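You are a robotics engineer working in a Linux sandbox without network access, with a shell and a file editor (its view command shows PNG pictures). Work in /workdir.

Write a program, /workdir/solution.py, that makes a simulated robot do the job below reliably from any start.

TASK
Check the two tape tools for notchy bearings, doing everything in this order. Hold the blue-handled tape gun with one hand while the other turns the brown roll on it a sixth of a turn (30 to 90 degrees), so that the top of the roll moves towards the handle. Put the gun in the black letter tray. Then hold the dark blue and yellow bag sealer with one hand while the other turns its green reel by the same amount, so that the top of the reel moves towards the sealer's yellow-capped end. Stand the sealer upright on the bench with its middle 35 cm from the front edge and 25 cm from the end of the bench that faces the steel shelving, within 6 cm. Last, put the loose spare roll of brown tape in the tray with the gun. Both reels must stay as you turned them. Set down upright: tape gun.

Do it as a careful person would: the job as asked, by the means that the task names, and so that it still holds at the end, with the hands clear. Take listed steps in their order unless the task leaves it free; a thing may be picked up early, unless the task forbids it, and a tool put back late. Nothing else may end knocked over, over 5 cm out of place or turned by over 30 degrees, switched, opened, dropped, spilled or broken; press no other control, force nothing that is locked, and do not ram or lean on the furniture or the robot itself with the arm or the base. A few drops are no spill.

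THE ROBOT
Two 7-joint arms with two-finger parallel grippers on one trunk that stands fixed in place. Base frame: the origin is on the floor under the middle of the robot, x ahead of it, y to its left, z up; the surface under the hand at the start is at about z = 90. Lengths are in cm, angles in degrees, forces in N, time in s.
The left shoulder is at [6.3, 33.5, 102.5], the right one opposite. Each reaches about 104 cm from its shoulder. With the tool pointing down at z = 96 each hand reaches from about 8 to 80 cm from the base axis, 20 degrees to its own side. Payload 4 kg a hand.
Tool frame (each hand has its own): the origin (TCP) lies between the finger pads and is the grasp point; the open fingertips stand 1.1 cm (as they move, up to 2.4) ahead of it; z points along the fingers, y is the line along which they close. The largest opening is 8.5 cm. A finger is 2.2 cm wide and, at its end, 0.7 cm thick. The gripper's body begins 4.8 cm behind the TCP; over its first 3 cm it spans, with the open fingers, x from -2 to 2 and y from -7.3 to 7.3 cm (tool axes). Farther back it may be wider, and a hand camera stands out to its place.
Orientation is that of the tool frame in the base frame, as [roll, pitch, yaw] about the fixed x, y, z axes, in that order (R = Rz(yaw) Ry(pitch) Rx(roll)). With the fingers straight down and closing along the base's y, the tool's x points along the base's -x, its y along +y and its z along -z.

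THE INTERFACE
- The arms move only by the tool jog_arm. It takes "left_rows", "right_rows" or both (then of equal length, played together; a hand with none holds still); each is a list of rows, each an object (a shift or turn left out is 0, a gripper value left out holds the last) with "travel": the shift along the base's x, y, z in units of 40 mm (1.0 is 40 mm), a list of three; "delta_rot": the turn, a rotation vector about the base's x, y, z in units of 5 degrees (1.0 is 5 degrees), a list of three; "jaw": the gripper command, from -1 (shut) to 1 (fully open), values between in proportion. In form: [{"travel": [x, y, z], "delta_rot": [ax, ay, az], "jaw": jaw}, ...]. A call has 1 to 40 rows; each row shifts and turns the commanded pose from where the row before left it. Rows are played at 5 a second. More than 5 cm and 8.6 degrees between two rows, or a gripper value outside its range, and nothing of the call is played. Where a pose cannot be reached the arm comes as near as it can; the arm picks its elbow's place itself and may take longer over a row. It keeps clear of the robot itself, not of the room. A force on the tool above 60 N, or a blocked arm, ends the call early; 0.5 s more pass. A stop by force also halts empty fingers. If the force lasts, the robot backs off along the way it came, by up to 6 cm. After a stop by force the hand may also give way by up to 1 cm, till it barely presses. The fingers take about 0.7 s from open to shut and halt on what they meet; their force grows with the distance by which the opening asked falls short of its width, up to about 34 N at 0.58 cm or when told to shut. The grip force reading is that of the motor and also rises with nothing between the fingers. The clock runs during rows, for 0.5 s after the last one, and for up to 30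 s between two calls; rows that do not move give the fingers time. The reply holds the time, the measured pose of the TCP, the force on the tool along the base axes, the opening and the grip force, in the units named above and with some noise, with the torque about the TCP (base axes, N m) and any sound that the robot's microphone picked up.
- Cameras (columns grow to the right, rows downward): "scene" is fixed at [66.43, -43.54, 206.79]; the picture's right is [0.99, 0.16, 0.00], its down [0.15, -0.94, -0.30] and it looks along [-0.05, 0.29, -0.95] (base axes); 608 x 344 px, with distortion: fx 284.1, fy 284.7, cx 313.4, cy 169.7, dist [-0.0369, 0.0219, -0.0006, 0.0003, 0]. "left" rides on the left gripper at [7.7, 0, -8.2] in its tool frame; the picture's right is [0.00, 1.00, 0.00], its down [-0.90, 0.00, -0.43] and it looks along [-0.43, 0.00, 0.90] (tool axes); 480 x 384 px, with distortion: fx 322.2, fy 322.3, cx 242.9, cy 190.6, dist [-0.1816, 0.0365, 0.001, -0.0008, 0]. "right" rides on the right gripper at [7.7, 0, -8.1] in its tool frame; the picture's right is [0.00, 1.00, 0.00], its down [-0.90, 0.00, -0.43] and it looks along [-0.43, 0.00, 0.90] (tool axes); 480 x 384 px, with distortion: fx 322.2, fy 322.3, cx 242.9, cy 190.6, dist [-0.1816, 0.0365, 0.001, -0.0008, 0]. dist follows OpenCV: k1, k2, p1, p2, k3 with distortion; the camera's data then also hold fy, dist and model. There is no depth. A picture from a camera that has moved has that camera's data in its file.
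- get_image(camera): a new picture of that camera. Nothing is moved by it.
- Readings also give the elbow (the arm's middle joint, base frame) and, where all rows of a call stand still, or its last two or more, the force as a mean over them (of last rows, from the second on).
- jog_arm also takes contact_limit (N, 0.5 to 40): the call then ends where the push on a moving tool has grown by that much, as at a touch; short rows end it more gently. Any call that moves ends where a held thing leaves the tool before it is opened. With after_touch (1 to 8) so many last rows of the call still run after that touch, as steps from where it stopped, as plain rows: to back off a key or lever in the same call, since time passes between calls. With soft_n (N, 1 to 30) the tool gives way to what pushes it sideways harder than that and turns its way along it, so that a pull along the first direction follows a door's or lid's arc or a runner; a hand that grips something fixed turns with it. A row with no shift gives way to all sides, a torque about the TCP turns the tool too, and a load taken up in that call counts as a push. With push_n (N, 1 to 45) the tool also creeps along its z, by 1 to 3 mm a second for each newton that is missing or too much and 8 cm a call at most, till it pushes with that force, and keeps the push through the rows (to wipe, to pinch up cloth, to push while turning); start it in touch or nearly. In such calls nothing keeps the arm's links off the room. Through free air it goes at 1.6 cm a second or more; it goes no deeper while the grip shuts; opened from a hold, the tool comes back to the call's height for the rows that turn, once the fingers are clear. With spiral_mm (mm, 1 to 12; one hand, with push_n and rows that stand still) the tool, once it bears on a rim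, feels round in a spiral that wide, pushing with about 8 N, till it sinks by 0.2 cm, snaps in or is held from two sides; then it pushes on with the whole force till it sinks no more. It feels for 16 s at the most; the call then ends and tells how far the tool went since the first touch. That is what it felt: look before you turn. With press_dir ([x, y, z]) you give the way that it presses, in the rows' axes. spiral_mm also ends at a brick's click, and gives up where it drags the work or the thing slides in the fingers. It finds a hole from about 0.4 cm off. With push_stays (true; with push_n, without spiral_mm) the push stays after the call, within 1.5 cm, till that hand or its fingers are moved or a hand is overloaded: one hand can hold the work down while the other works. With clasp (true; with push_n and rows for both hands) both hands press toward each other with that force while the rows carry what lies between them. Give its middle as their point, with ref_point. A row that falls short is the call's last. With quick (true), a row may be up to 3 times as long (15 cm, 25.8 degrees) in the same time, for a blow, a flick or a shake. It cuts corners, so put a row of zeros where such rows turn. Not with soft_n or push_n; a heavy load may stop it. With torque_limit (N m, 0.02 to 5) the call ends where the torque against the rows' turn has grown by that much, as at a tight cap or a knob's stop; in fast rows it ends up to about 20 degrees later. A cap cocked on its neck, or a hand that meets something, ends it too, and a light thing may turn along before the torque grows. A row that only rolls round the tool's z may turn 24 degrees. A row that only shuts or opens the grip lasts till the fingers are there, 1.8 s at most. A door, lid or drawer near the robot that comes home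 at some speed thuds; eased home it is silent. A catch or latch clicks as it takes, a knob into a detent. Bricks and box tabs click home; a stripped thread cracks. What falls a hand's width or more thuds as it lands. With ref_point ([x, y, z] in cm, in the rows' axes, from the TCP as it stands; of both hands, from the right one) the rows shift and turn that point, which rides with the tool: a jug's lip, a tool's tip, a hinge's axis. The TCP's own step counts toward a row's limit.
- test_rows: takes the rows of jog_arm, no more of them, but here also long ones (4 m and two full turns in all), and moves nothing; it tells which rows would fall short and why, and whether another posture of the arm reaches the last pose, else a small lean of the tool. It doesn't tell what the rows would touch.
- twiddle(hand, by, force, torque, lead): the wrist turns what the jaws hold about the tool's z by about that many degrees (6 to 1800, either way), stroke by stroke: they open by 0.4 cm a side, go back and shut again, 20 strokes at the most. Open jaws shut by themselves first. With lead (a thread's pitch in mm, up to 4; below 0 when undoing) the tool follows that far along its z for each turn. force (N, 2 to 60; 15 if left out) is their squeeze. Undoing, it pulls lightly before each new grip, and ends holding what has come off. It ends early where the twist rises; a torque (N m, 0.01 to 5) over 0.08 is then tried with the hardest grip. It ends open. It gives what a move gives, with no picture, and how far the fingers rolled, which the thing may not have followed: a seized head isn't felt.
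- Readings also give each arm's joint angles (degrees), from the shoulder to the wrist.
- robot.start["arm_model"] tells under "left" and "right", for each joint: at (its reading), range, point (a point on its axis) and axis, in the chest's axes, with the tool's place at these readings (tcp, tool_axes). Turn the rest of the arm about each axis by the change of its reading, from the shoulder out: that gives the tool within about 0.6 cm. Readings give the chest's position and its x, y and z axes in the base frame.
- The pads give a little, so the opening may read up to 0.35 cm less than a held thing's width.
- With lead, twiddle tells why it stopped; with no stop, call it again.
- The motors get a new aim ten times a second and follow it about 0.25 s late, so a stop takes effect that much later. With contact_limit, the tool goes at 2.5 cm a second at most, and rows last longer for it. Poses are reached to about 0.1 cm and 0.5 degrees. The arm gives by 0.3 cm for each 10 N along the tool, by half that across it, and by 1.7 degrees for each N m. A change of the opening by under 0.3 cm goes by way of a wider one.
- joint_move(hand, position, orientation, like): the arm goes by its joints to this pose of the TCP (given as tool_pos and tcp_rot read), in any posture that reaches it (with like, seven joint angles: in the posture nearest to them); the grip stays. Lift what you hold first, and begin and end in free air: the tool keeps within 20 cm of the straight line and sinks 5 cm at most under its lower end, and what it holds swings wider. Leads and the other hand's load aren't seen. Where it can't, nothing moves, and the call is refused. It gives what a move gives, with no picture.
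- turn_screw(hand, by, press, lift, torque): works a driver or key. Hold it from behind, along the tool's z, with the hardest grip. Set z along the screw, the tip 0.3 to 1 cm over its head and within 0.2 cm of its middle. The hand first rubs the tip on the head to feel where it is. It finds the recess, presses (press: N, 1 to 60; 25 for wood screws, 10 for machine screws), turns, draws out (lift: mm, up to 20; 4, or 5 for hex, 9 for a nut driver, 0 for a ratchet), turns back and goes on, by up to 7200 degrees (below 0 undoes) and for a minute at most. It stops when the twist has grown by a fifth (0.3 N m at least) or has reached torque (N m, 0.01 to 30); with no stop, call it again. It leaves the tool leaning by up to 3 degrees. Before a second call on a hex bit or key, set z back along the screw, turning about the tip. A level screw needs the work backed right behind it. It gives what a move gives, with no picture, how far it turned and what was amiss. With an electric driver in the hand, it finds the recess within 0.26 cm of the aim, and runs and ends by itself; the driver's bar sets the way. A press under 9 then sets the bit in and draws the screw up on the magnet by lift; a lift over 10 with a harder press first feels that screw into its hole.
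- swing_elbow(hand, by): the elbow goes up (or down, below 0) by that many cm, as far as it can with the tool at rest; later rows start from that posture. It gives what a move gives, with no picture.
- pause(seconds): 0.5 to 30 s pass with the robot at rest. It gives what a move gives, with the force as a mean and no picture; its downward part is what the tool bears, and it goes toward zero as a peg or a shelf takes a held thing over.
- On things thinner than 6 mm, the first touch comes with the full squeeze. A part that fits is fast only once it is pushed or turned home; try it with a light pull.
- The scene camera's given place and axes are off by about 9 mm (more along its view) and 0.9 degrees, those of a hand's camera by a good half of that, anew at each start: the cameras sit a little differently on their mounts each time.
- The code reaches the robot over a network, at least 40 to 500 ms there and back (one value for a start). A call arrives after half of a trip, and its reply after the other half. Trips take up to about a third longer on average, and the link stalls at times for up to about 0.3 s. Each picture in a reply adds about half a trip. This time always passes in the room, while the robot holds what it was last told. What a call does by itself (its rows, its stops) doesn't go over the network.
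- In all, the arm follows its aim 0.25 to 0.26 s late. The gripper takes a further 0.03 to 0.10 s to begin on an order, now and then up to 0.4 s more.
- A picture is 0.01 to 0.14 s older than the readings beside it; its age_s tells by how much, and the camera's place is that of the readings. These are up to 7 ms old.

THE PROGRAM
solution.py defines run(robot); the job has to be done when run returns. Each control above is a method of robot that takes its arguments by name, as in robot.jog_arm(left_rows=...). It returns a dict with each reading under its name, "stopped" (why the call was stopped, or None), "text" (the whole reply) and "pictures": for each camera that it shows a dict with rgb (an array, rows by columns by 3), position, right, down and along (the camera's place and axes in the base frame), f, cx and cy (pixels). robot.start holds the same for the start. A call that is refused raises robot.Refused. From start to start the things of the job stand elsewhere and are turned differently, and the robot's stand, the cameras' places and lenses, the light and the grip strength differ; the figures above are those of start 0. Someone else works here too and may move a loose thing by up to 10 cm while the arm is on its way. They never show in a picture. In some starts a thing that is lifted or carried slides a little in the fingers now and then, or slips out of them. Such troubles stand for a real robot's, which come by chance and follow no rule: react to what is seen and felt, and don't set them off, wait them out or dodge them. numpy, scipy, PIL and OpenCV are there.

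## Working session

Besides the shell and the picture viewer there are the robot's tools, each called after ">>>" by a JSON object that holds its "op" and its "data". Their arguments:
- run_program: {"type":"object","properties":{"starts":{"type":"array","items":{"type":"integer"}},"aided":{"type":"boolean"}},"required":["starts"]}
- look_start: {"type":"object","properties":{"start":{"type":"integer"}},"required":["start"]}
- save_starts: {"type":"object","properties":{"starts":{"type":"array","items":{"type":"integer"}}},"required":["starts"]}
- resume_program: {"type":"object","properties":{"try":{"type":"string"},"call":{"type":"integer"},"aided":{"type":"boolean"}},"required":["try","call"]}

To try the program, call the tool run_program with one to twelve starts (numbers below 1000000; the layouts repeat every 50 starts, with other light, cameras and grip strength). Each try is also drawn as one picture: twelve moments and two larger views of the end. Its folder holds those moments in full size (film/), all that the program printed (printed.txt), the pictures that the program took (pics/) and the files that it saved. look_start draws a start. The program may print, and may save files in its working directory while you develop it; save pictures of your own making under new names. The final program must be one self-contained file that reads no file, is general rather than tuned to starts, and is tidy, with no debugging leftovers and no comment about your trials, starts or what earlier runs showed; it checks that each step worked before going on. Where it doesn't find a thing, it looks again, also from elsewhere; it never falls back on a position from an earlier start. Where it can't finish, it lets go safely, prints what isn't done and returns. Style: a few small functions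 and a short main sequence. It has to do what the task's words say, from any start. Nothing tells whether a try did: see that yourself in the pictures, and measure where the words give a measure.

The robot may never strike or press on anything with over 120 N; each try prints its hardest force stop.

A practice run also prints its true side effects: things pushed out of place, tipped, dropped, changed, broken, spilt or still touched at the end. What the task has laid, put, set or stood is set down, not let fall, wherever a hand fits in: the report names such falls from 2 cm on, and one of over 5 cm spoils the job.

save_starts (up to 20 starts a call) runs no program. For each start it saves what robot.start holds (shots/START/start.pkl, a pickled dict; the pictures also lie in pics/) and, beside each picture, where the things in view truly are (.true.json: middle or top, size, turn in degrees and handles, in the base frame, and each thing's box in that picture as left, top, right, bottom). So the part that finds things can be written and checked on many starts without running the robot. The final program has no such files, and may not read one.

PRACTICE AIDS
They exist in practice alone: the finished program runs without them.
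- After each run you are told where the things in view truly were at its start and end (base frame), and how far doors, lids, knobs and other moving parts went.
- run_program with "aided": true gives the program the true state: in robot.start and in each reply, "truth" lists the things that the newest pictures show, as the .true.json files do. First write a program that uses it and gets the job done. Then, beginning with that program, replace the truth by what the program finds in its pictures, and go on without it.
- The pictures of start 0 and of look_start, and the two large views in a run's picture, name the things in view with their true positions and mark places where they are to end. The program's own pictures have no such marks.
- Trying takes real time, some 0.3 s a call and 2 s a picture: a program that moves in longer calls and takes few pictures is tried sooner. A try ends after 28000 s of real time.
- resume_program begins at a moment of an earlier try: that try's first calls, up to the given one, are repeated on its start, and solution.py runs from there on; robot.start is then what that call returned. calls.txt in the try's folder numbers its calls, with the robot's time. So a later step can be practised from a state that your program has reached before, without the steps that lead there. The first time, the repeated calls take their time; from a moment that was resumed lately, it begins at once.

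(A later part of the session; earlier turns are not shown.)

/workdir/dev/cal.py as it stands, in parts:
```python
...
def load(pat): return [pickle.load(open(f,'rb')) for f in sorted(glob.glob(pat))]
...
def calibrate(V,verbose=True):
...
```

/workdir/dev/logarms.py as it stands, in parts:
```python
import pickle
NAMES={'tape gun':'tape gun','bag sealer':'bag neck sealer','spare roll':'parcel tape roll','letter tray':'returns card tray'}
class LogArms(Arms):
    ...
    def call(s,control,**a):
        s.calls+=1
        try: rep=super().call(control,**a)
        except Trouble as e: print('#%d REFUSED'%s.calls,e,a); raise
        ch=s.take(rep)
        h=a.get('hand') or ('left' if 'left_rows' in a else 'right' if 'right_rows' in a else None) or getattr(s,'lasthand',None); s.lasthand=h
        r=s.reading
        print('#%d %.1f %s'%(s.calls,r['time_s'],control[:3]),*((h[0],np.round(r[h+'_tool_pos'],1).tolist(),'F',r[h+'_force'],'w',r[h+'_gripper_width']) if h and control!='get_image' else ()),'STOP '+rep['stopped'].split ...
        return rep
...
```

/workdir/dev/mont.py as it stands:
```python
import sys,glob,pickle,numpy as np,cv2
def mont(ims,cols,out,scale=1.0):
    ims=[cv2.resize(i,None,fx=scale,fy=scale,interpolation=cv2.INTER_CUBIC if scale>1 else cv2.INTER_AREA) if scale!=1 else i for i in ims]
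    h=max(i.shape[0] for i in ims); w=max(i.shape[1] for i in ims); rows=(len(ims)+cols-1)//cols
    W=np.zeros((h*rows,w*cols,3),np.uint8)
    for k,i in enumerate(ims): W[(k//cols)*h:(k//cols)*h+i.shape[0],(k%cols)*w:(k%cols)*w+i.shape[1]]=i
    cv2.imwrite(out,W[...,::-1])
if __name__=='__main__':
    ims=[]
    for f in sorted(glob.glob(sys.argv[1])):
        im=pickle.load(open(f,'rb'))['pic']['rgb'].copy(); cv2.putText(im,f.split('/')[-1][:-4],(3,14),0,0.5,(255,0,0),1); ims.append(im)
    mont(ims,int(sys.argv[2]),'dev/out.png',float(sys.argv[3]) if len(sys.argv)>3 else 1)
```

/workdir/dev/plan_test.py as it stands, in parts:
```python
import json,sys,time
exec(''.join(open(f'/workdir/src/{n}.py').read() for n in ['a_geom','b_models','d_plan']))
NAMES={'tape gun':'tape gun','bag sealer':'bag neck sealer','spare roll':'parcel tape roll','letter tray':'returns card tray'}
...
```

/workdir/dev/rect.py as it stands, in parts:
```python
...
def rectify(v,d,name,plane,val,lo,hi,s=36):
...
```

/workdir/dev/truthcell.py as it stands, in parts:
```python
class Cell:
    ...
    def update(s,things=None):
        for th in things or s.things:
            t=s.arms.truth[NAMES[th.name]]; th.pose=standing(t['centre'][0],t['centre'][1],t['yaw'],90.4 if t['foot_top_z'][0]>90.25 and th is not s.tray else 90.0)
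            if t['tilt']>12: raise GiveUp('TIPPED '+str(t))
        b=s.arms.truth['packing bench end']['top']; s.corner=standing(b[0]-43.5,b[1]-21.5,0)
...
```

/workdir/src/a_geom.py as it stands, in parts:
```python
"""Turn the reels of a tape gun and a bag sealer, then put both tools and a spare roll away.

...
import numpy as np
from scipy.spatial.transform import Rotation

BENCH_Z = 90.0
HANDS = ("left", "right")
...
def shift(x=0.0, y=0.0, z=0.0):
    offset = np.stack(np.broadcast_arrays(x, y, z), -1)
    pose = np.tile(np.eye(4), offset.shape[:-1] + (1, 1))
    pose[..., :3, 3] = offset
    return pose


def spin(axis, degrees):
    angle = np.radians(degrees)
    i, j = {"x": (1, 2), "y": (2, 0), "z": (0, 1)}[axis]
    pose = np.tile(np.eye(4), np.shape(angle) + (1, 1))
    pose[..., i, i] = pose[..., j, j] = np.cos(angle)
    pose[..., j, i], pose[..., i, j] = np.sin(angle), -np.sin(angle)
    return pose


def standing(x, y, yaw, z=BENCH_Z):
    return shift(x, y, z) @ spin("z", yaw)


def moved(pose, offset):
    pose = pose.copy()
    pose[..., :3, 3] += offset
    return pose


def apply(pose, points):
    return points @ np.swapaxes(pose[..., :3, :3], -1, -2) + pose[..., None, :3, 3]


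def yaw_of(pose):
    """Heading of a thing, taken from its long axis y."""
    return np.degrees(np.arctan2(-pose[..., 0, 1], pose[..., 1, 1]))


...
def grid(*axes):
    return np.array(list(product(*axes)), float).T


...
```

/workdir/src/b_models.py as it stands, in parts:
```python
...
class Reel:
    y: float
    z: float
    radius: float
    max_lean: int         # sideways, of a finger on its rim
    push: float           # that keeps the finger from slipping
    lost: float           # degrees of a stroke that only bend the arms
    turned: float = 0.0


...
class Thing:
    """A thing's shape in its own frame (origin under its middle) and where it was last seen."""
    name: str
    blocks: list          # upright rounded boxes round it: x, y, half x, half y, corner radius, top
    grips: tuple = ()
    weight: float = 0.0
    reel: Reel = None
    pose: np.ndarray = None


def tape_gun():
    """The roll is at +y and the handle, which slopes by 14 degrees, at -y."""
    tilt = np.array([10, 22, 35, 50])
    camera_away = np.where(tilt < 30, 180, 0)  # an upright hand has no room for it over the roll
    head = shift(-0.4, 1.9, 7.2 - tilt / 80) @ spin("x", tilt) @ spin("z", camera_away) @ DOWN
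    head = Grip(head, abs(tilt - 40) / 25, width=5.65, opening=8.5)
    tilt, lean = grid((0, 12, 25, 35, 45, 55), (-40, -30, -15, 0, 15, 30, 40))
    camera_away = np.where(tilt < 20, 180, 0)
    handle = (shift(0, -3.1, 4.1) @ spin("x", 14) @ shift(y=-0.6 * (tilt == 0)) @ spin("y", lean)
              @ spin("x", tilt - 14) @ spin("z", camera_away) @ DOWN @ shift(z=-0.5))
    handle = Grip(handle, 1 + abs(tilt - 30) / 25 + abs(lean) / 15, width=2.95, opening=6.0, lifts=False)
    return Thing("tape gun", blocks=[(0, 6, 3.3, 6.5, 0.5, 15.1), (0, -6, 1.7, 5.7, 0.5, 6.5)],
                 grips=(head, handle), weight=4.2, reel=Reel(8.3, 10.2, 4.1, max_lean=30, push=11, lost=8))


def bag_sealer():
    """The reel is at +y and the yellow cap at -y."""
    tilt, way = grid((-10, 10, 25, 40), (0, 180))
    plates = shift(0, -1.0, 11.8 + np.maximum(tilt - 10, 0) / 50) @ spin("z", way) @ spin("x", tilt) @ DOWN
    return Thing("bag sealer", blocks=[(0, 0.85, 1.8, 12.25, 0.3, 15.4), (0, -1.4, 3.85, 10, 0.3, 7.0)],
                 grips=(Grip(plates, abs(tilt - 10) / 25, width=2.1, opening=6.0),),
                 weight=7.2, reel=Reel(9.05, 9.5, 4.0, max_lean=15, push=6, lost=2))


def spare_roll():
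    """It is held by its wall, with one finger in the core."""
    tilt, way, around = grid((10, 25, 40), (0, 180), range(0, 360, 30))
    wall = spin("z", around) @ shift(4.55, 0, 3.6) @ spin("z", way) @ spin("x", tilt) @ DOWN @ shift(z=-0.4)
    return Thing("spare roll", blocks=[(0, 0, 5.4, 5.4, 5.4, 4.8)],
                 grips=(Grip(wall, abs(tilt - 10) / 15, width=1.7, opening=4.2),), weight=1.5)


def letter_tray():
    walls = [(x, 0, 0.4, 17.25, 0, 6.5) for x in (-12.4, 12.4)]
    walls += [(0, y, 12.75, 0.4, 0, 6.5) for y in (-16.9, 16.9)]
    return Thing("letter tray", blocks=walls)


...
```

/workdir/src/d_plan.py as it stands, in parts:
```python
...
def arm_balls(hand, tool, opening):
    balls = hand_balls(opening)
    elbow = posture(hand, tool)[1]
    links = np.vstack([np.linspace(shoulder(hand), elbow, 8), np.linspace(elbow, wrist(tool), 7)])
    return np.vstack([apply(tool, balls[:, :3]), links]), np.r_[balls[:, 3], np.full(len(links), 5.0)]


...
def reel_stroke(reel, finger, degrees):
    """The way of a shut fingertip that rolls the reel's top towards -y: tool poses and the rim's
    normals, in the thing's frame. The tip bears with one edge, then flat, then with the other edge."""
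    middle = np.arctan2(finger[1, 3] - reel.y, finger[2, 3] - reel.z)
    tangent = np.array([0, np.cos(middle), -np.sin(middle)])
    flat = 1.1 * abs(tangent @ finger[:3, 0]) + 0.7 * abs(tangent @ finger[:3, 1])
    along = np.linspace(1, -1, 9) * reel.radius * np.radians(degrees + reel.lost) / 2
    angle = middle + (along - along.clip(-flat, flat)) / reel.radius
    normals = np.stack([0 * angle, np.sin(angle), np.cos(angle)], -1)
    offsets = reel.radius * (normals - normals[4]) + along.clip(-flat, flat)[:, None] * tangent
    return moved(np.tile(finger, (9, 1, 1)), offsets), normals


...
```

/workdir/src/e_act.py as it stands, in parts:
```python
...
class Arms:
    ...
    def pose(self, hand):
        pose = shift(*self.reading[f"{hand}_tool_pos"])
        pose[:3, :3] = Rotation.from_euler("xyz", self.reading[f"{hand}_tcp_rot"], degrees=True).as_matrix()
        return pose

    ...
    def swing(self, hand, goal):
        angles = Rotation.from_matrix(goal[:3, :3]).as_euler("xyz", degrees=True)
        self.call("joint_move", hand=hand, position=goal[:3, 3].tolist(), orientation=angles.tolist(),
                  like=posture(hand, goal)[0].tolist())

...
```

View /workdir/dev/out.png

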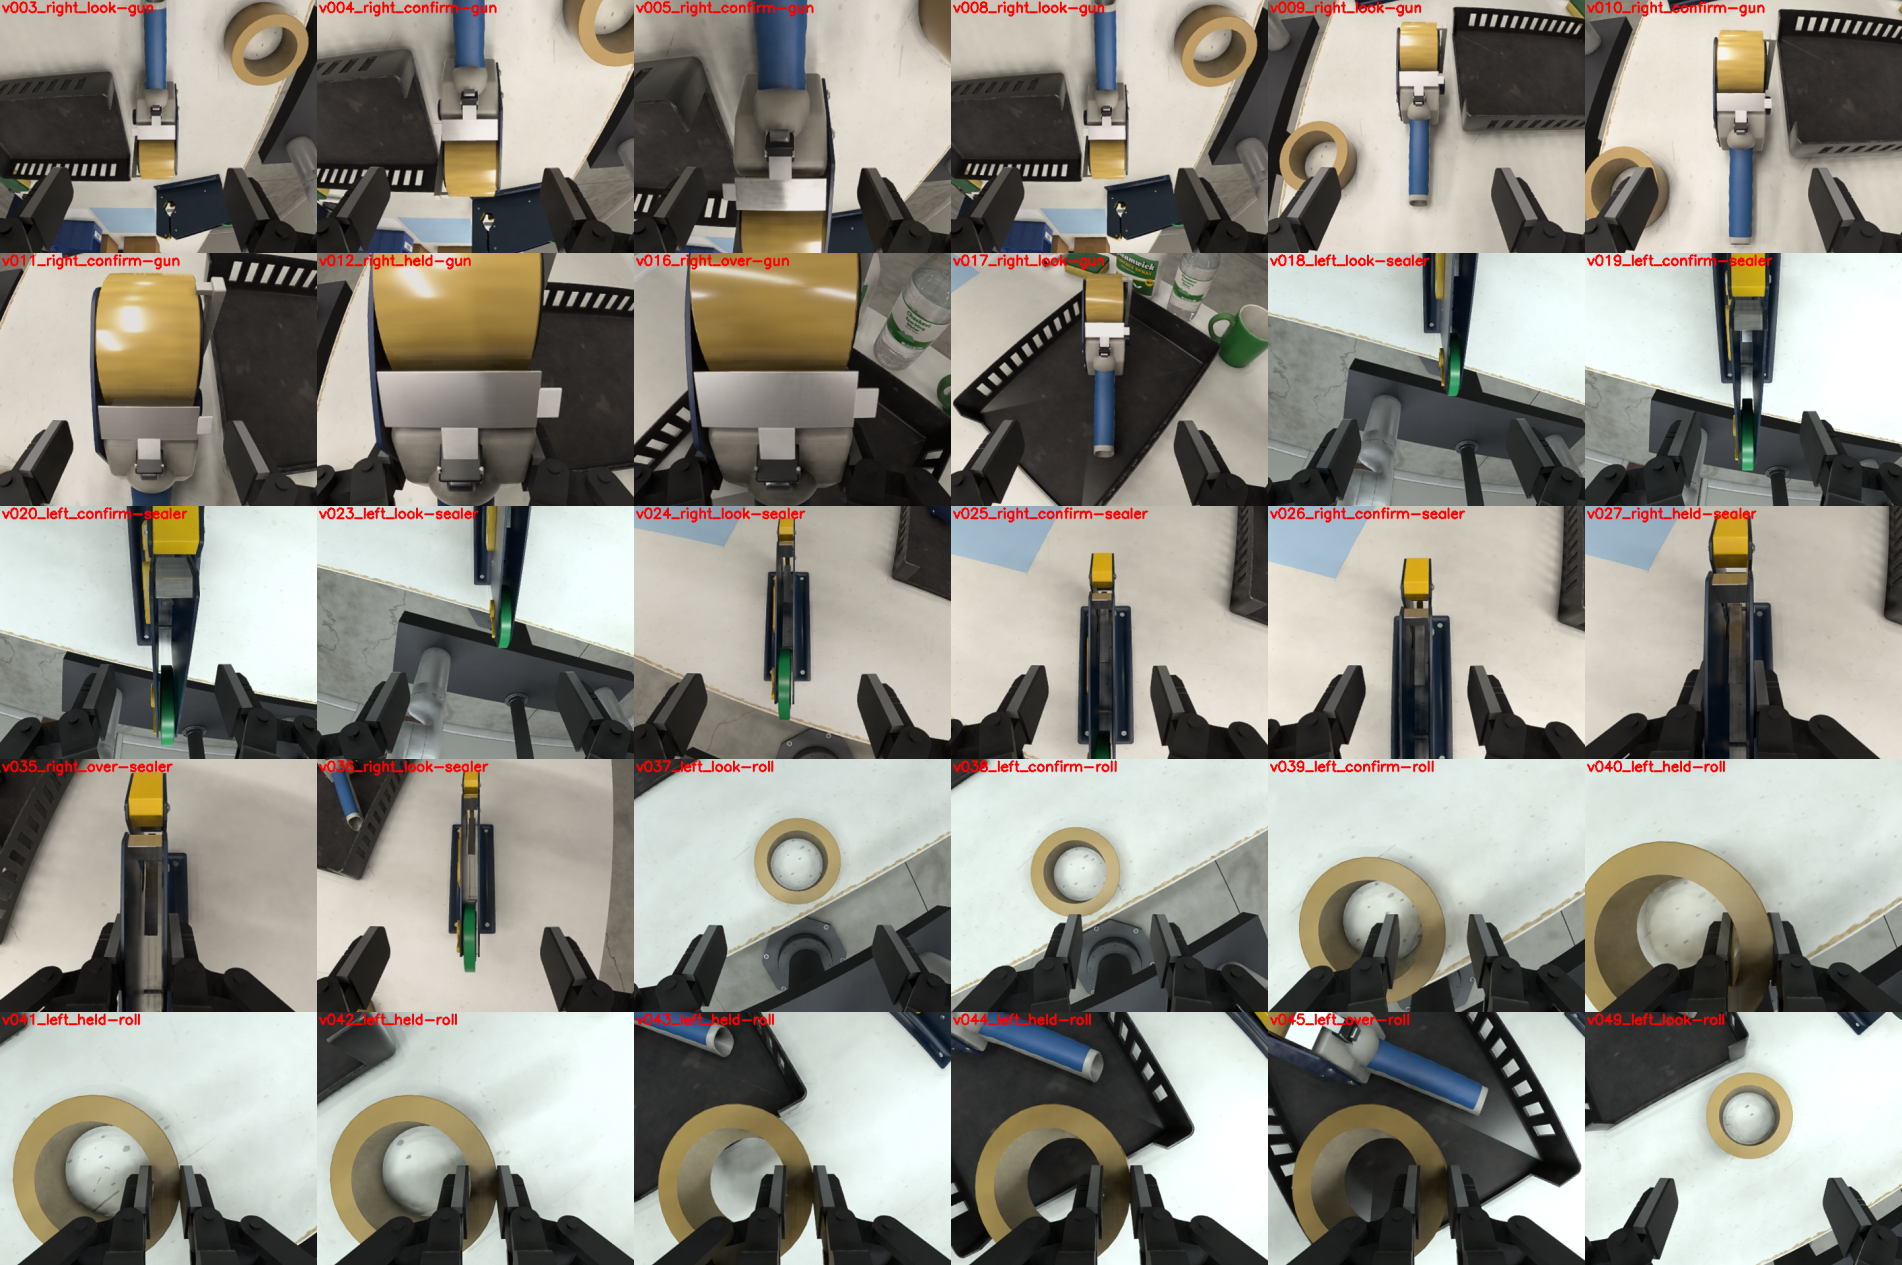

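```bash
cd /workdir && cat dev/r1.py; python dev/mont.py 'runs/005_start3/v0*.pkl' 6 0.6
```

```text
from rect import *
V=load('../runs/005_start3/*sealer*.pkl'); d=calibrate(V)
n='bag neck sealer'
ims=[rectify(V[4],d,n,'x',1.2,(-13,-1),(14,17),30),rectify(V[7],d,n,'x',-1.2,(-13,-1),(14,17),30),rectify(V[5],d,n,'x',1.2,(-13,-1),(14,17),30),np.vstack([rectify(V[0],d,n,'z',12,(-13,-4.5),(14,4.5),30),rectify(V[0],d,n,'z',0.3,(-13,-4.5),(14,4.5),30)])]
mont(ims,2,'out.png')
```

View /workdir/dev/out.png

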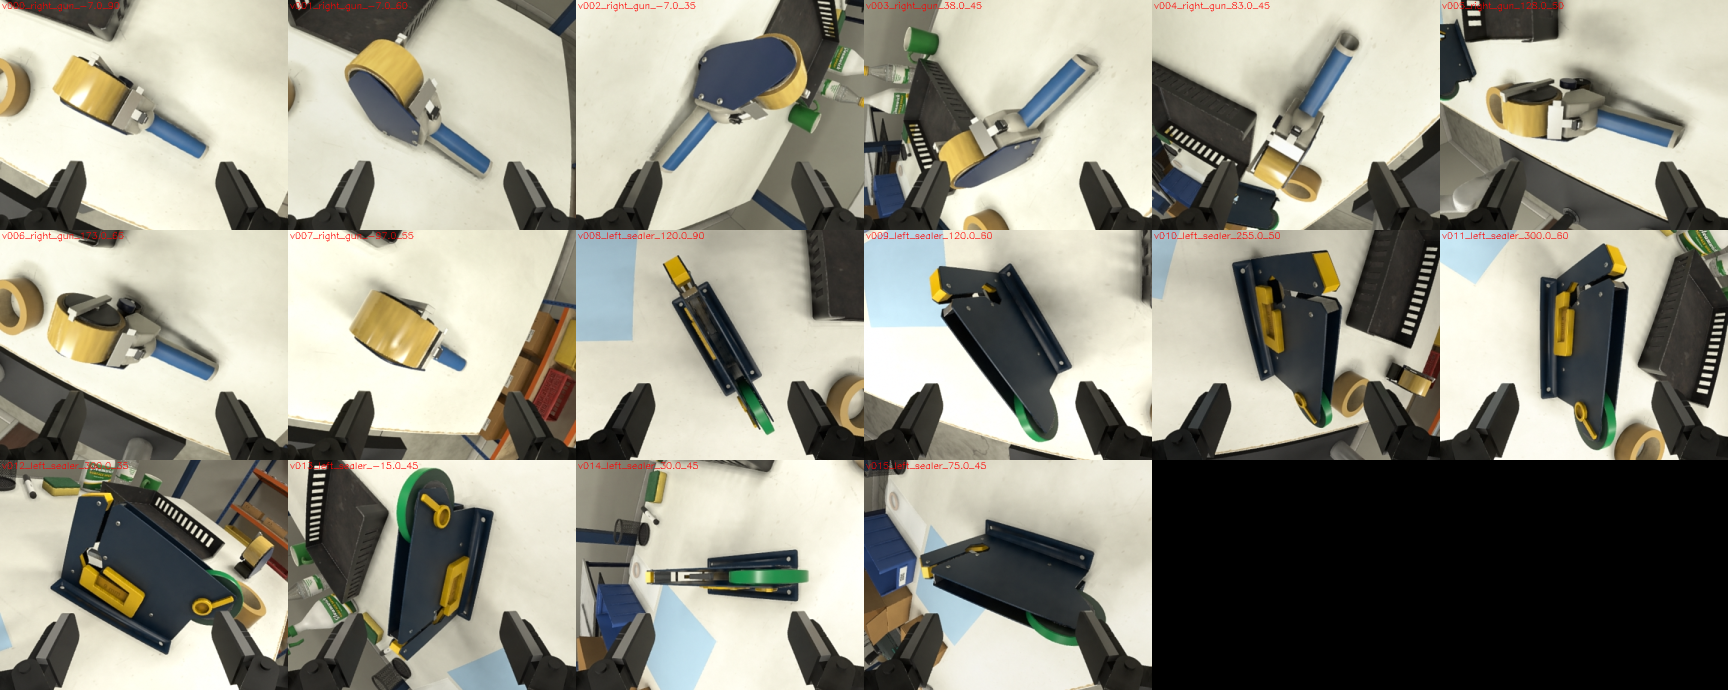

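```bash
cd /workdir/dev && cat > r1.py <<'E'
from rect import *
V=load('../runs/005_start3/*sealer*.pkl'); d=calibrate(V)
n='bag neck sealer'
ims=[rectify(V[4],d,n,'x',1.1,(-13,-1),(14,17),30),rectify(V[7],d,n,'x',-1.1,(-13,-1),(14,17),30),rectify(V[5],d,n,'x',1.1,(-13,-1),(14,17),30),rectify(V[1],d,n,'x',-1.1,(-13,-1),(14,17),30)]
V=load('../runs/005_start3/*gun*.pkl'); d=calibrate(V); n='tape gun'
ims+=[rectify(V[2],d,n,'x',-3.0,(-13,-1),(14,17),30),rectify(V[2],d,n,'x',-1.0,(-13,-1),(14,17),30)]
mont(ims,2,'out.png')
E
python r1.py
```

```text
cal [ 0.06 -0.11 -0.25  0.07  0.21  0.79] 780 160 19.67
cal [-0.31 -0.66  0.65  0.04 -0.08 -0.28] 515 116 28.46
```

View /workdir/dev/out.png

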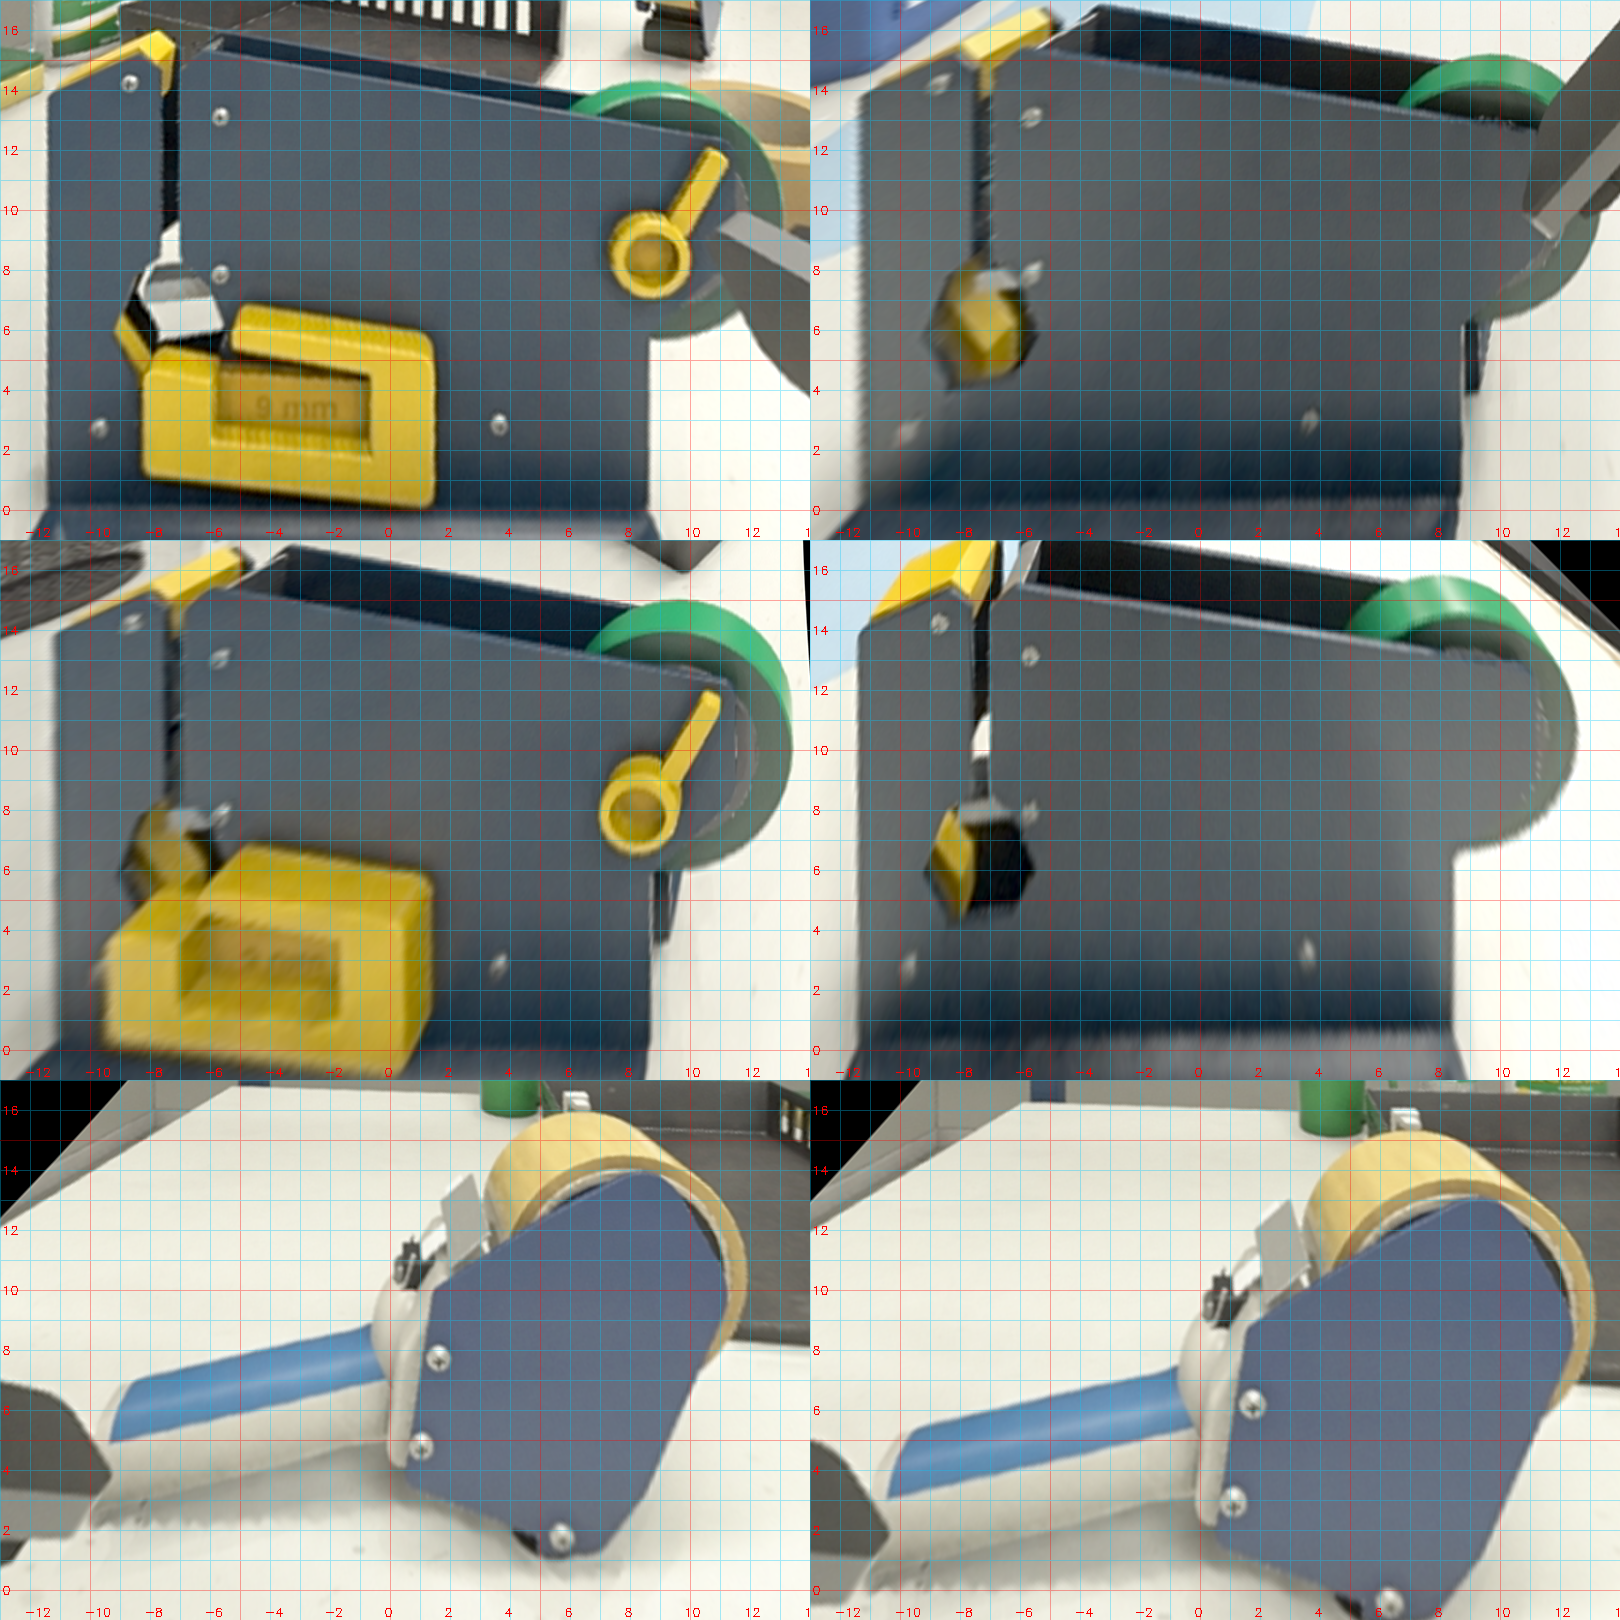

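```bash
cd /workdir && python - <<'E'
p='/workdir/src/a_geom.py'; s=open(p).read()
s=s.replace("from scipy.spatial.transform import Rotation","from scipy.optimize import minimize\nfrom scipy.spatial.transform import Rotation")
open(p,'w').write(s)
p='/workdir/src/b_models.py'; s=open(p).read()
s=s.replace('''    lost: float           # degrees of a stroke that only bend the arms
''','').replace(", push=11, lost=8",", push=11").replace(", push=6, lost=2",", push=6")
s=s.replace('''    blocks: list          # upright rounded boxes round it: x, y, half x, half y, corner radius, top
''','''    blocks: list          # upright rounded boxes round it: x, y, half x, half y, corner radius, top
    parts: list           # convex pieces as they look: colour, corners
    mark: tuple           # the colour by which it is first spotted, and the middle of that patch
''')
s=s.replace('''def tape_gun():''','''PLAIN, TAN, BLUE, GREEN, DARK = range(5)


def slab(x0, x1, profile):
    """The corners of a (y, z) profile drawn out along x."""
    return np.array([(x, y, z) for x in (x0, x1) for y, z in profile], float)


def box(xs, ys, zs):
    return grid(xs, ys, zs).T


def arc(a, b, radius, first=0, last=360, count=25):
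    angles = np.radians(np.linspace(first, last, count))
    return np.c_[a + radius * np.cos(angles), b + radius * np.sin(angles)]


def tape_gun():''')
s=s.replace('''    return Thing("tape gun", blocks=[(0, 6, 3.3, 6.5, 0.5, 15.1), (0, -6, 1.7, 5.7, 0.5, 6.5)],
''','''    parts = [(TAN, slab(-2.5, 2.3, arc(8.3, 10.2, 4.1))),
             (BLUE, np.array([(x - 0.1, y, z + 0.25 * y) for y in (-10.4, -0.4) for x, z in arc(0, 4.9, 1.5, 20, 160, 7)])),
             (PLAIN, slab(-3.2, -2.8, [(0.5, 3.4), (1.5, 9.9), (8.5, 14), (11.4, 9.8), (8.5, 2.8), (7, 1), (5, 0.9)])),
             (PLAIN, slab(2.3, 2.5, arc(8.3, 10.2, 3.7))),
             (PLAIN, slab(-2.8, 2.3, [(0.2, 3.5), (0.8, 9.5), (2.8, 11.4), (3.6, 10), (4.3, 4)]))]
    return Thing("tape gun", [(0, 6, 3.3, 6.5, 0.5, 15.1), (0, -6, 1.7, 5.7, 0.5, 6.5)], parts, (BLUE, (0, -5.4, 4.7)),
''')
s=s.replace('''    return Thing("bag sealer", blocks=[(0, 0.85, 1.8, 12.25, 0.3, 15.4), (0, -1.4, 3.85, 10, 0.3, 7.0)],
''','''    parts = [(DARK, box((-3.85, 3.85), (-11.4, 8.6), (0, 0.3))),
             (DARK, slab(-1.1, 1.1, [(-11.4, 0), (-11.4, 13.6), (-5.7, 15.3), (5.5, 13.3), (8.6, 0)])),
             (TAN, slab(-0.9, 0.9, [(-11.3, 13.8), (-8, 15.4), (-7.3, 14.8), (-7.3, 13.8)])),
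             (TAN, slab(1.1, 2.2, [(-8.1, 2), (-8.1, 5.4), (-5, 6.8), (1.5, 5.8), (1.5, 1)])),
             (GREEN, slab(-0.65, 0.65, arc(9.05, 9.5, 4.0, -40, 125)))]
    parts += [(PLAIN, slab(x, x * 1.6, arc(9.05, 9.5, 3.3, -60, 150))) for x in (-0.7, 0.7)]
    return Thing("bag sealer", [(0, 0.85, 1.8, 12.25, 0.3, 15.4), (0, -1.4, 3.85, 10, 0.3, 7.0)], parts, (GREEN, (0, 10.5, 12.5)),
''')
s=s.replace('''    return Thing("spare roll", blocks=[(0, 0, 5.4, 5.4, 5.4, 4.8)],
''','''    parts = [(TAN, np.array([(x, y, z) for r in (3.8, 5.4) for x, y in arc(0, 0, r, a, a + 24, 3) for z in (0, 4.8)]))
             for a in range(0, 360, 24)]
    return Thing("spare roll", [(0, 0, 5.4, 5.4, 5.4, 4.8)], parts, (TAN, (0, 0, 3.5)),
''')
s=s.replace('''def letter_tray():
''','''def letter_tray():
    """Its open end is at -y; both ends count as walls to keep clear of."""
''')
s=s.replace('''    return Thing("letter tray", blocks=walls)''','''    parts = [(DARK, box((-12.75, 12.75), (-17.25, 17.25), (0, 0.4))), (DARK, box((-12.75, 12.75), (16.9, 17.25), (0, 6.5)))]
    parts += [(DARK, box((x, x * 1.03), (-17.25, 17.25), (0, 6.5))) for x in (-12.4, 12.4)]
    return Thing("letter tray", walls, parts, (DARK, (0, 0, 2.5)))''')
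open(p,'w').write(s)
p='/workdir/src/d_plan.py'; s=open(p).read()
s=s.replace("np.radians(degrees + reel.lost)","np.radians(degrees)")
open(p,'w').write(s)
E
cat > src/d2_vision.py <<'E'
# ---------------------------------------------------------------- seeing

def ramp(value, low, high):
    return np.clip((value - low) / (high - low), 0, 1)


def balanced(rgb):
    """Hue, saturation and brightness, with the bench's bright neutral tone taken as white."""
    image = cv2.GaussianBlur(rgb.astype(np.float32), (0, 0), 0.6) + 1
    pixels = image[::4, ::4].reshape(-1, 3)
    pixels = pixels[pixels.min(1) > 0.72 * pixels.max(1)]
    level = pixels.mean(1)
    usable = pixels[(level > 0.7 * np.percentile(level, 90)) & (pixels.max(1) < 250)]
    cast = np.median(usable / usable.mean(1, keepdims=True), 0) if len(usable) > 50 else 1
    return cv2.split(cv2.cvtColor((image / cast / np.percentile(level, 85)).astype(np.float32), cv2.COLOR_RGB2HSV))


def colour_evidence(hue, saturation, brightness):
    """For each colour and pixel, from -1 (surely not that colour) to 1 (surely)."""
    def near(centre, spread):
        return ramp(abs(hue - centre), spread + 8, spread)

    lit = ramp(brightness, 0.1, 0.16)
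    likely = [np.full_like(hue, 0.5),
              near(42, 16) * ramp(saturation, 0.14, 0.34) * lit,
              near(212, 12) * ramp(saturation, 0.25, 0.5) * ramp(brightness, 0.16, 0.28),
              near(145, 25) * ramp(saturation, 0.25, 0.5) * lit,
              ramp(brightness, 0.62, 0.36)]
    likely[DARK] *= 1 - np.maximum(likely[TAN], likely[GREEN])
    return 2 * np.array(likely) - 1


class View:
    """A picture without its distortion, as evidence of colours, and its camera."""

    def __init__(self, picture):
        self.matrix = np.array([[picture["f"], 0, picture["cx"]], [0, picture["fy"], picture["cy"]], [0, 0, 1.0]])
        self.matrix[:2, 2] += 40
        self.size = np.array(picture["rgb"].shape[1::-1]) + 80
        lens = self.matrix - [[0, 0, 40], [0, 0, 40], [0, 0, 0]]
        maps = cv2.initUndistortRectifyMap(lens, np.array(picture["dist"], float), None, self.matrix,
                                           tuple(self.size), cv2.CV_32FC1)
        tones = balanced(picture["rgb"])
        self.brightness = cv2.remap(tones[2], *maps, cv2.INTER_LINEAR, borderValue=np.nan)
        self.evidence = np.array([cv2.remap(layer, *maps, cv2.INTER_LINEAR) for layer in colour_evidence(*tones)])
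        self.pose = shift(*picture["position"])
        axes = np.column_stack([picture[axis] for axis in ("right", "down", "along")])
        self.pose[:3, :3] = Rotation.from_matrix(axes).as_matrix()

    def project(self, points):
        """Pixels and depths of points in the base frame."""
        local = (points - self.pose[:3, 3]) @ self.pose[:3, :3]
        depth = np.maximum(local[..., 2], 1.0)
        return local[..., :2] / depth[..., None] * self.matrix.diagonal()[:2] + self.matrix[:2, 2], depth

    def point_at(self, pixel, height):
        ray = self.pose[:3, :3] @ np.linalg.solve(self.matrix, np.r_[pixel, 1])
        return self.pose[:3, 3] + ray * (height - self.pose[2, 3]) / min(ray[2], -0.05)

    def hide(self, centres, radii):
        """Take no evidence from where these balls are in the picture."""
        shown = np.ones(self.size[::-1], np.uint8)
        for pixel, depth, radius in zip(*self.project(centres), radii):
            if depth > radius + 2:
                cv2.circle(shown, tuple(int(v) for v in pixel), int(self.matrix[0, 0] * radius / depth), 0, -1)
        self.evidence *= shown
        self.brightness[shown == 0] = np.nan

    def draw(self, thing, pose):
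        """The colour that each pixel of a window would have (-1 beside the thing), and that window."""
        seen = [(colour, *self.project(apply(pose, corners))) for colour, corners in thing.parts]
        pixels = np.vstack([part[1] for part in seen])
        low = np.clip(pixels.min(0) - 6, 0, self.size - 1).astype(int)
        high = np.clip(pixels.max(0) + 6, low + 1, self.size).astype(int)
        colours = np.full((high - low)[::-1], -1, np.int8)
        for colour, corners, _ in sorted(seen, key=lambda part: -part[2].mean()):
            cv2.fillConvexPoly(colours, cv2.convexHull(np.int32((corners - low) * 16)), colour, cv2.LINE_8, 4)
        return colours, np.s_[low[1]:high[1], low[0]:high[0]]

    def support(self, thing, pose):
        """Per colour, the summed evidence under the thing's image and the most that it could be."""
        colours, window = self.draw(thing, pose)
        sums = np.zeros((2, len(self.evidence)))
        for colour in {part[0] for part in thing.parts} - {PLAIN}:
            values = self.evidence[colour][window][colours == colour]
            sums[:, colour] = values.sum(), np.count_nonzero(values)
        return sums

    def claim(self, thing):
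        """Take no more evidence from where a thing has been found."""
        colours, window = self.draw(thing, thing.pose)
        self.evidence[(slice(None), *window)] *= cv2.dilate(np.uint8(colours >= 0), np.ones((5, 5), np.uint8)) == 0


WEIGHTS = np.array([0, 1, 1.5, 3, 0.5])


def score(views, thing, pose):
    return sum(view.support(thing, pose)[0] for view in views) @ WEIGHTS


def agreement(views, thing, pose):
    """From -1 to 1, how well the worst of the thing's visible colours is borne out."""
    found, most = sum(view.support(thing, pose) for view in views)
    return (found / (most + 10))[most > 0.03 * most.sum()].min() if most.sum() > 100 else -1


def on_the_bench(pose, change):
    return standing(*(pose @ [change[0], change[1], 0, 1])[:2], 5 * change[2], 0) @ moved(pose, -pose[:3, 3] * (1, 1, 0))


def refine(views, thing, pose, steps, vary=on_the_bench):
    """The pose near this one that fits the views best."""
    for step in steps:
        simplex = step * (np.eye(4, 3) - 0.25)
        best = minimize(lambda change: -score(views, thing, vary(pose, change)), np.zeros(3), method="Nelder-Mead",
                        options={"initial_simplex": simplex, "xatol": step / 12, "fatol": np.inf, "maxfev": 70})
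        pose = vary(pose, best.x)
    return pose


def patches(view, colour):
    """The middles of the largest patches of a colour."""
    mask = np.uint8(view.evidence[colour] > 0)
    if colour == DARK:
        mask = cv2.morphologyEx(mask, cv2.MORPH_OPEN, np.ones((15, 15), np.uint8))
    _, _, stats, middles = cv2.connectedComponentsWithStats(mask)
    areas = stats[1:, cv2.CC_STAT_AREA]
    return [middles[1 + k] for k in np.argsort(-areas)[:10] if areas[k] > 8]


def search(views, thing, corner):
    """The pose on the bench that fits the views best, or None."""
    colour, mark = thing.mark
    guesses = []
    for view in views:
        for pixel in patches(view, colour):
            x, y, _ = place = view.point_at(pixel, BENCH_Z + mark[2])
            ahead, along, _ = apply(np.linalg.inv(corner), place[None])[0]
            if -6 < ahead < 66 and -6 < along < 112:
                poses = standing(x, y, np.arange(0, 360, 15 if any(mark[:2]) or colour == DARK else 360)) @ shift(-mark[0], -mark[1])
                guesses.append(max(((score(views, thing, pose), pose) for pose in poses), key=lambda guess: guess[0]))
    poses = [pose for _, pose in sorted(guesses, key=lambda guess: -guess[0])[:4]]
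    if colour == DARK:
        poses = [pose @ spin("z", turn) for pose in poses[:2] for turn in (0, 90, 180, 270)]
    poses = [refine(views, thing, pose, [3]) for pose in poses]
    poses = [pose for pose in poses if agreement(views, thing, pose) > -0.2]
    return refine(views, thing, max(poses, key=lambda pose: score(views, thing, pose)), [1.5, 0.5]) if poses else None


def edge_line(views, origin, yaws, offsets, along):
    """The pose of the innermost straight line beyond which the bench's top gives way to something
    darker. Lines run along y and are tried at falling x, in frames turned about this origin."""
    best, best_step = None, 0.12
    for yaw in yaws:
        frame = origin @ spin("z", yaw)
        points = apply(frame, np.stack(np.broadcast_arrays(offsets[:, None], along, 0), -1))
        tones = np.hstack([cv2.remap(view.brightness, np.float32(view.project(points)[0]), None, cv2.INTER_LINEAR,
                                     borderValue=np.nan) for view in views])
        steps = 1 - np.maximum(tones[4:], 0.01) / np.maximum(tones[:-4], 0.01)
        known = np.isfinite(steps)
        steps = np.where(known & (tones[:-4] > 0.6), steps.clip(-0.3, 0.3), 0).sum(1) / np.maximum(known.sum(1), 25)
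        if steps.max() > best_step:
            first = np.argmax(steps > 0.75 * steps.max())
            near = np.arange(first, min(first + 5, len(steps)))
            best, best_step = frame @ shift(np.average(offsets[near + 2], weights=steps[near].clip(0) ** 4)), steps.max()
    return best


def bench_corner(views):
    """The frame at the bench's front corner at the shelving end, to the robot's right, or None."""
    front = edge_line(views, standing(0, 0, 0), np.arange(-8, 8.1, 0.5), np.arange(62, 20, -0.5), np.arange(-40, 41.0))
    if front is None:
        return None
    end = edge_line(views, front, [90], np.arange(-25, -90, -0.5), np.arange(-55, -4.0))
    return None if end is None else end @ spin("z", -90)


E
cat > dev/vt.py <<'E'
import sys,glob,pickle,time
exec(''.join(open(f'/workdir/src/{n}.py').read() for n in ['a_geom','b_models','d_plan','d2_vision']))
sys.path.insert(0,'/workdir/dev')
from mont import mont
NAMES={'tape gun':'tape gun','bag sealer':'bag neck sealer','spare roll':'parcel tape roll','letter tray':'returns card tray'}
def load(f): return pickle.load(open(f,'rb'))
def toolpose(r,h):
    p=shift(*r[h+'_tool_pos']); p[:3,:3]=Rotation.from_euler('xyz',r[h+'_tcp_rot'],degrees=True).as_matrix(); return p
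def mkview(v):
    w=View(v['pic'])
    for h in HANDS: w.hide(*arm_balls(h,toolpose(v['last'],h),v['last'][h+'_gripper_width']))
    return w
def truepose(v,th):
    t=v['truth'][NAMES[th.name]]; return standing(t['centre'][0],t['centre'][1],t['yaw'],t['foot_top_z'][0])
def things(): return [bag_sealer(),tape_gun(),spare_roll(),letter_tray()]
def und(v,w):
    p=v['pic']; lens=np.array([[p['f'],0,p['cx']],[0,p['fy'],p['cy']],[0,0,1.]])
    m=cv2.initUndistortRectifyMap(lens,np.array(p['dist'],float),None,w.matrix,tuple(w.size),cv2.CV_32FC1); return cv2.remap(p['rgb'],*m,cv2.INTER_LINEAR)
COL=np.array([(255,255,255),(255,0,255),(0,255,255),(255,0,0),(255,255,0)],np.uint8)
def overlay(im,w,th,pose):
    c,win=w.draw(th,pose); sub=im[win]
    for k in range(5):
        m=np.uint8(c==k); e=m-cv2.erode(m,np.ones((3,3),np.uint8)); sub[e>0]=COL[k]
    return im
def evim(w):
    e=(w.evidence+1)/2; im=np.zeros(e.shape[1:]+(3,))+e[DARK][...,None]*[0,0,0]+(1-e[DARK])[...,None]*[200,200,200]
    for k,c in((TAN,(255,160,0)),(BLUE,(0,0,255)),(GREEN,(0,200,0))): im=im*(1-e[k][...,None])+e[k][...,None]*c
    im[w.evidence[DARK]==0]=(120,0,120); return im.astype(np.uint8)
def err(th,a,b):
    d=np.linalg.inv(b)@a; return np.round([d[0,3],d[1,3],0 if th.name=='spare roll' else yaw_of(d)],2)
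if __name__=='__main__':
    ims=[]
    for f in sum([sorted(glob.glob(a)) for a in sys.argv[3:]],[]):
        v=load(f); w=mkview(v); im=und(v,w)
        for th in things():
            if NAMES[th.name] in v['truth']: overlay(im,w,th,truepose(v,th))
        cv2.putText(im,f.split('/')[-1][:-4],(3,18),0,0.6,(255,0,0),2); ims+=[im,evim(w)]
    mont(ims,int(sys.argv[1]),'/workdir/dev/out.png',float(sys.argv[2]))
E
python dev/vt.py 4 0.85 'runs/011_start0/v00[0-3]*' 'runs/011_start0/v011*' 'runs/011_start0/v02[4-5]*' 'runs/011_start0/v039*'
```

```text
(no output)
```

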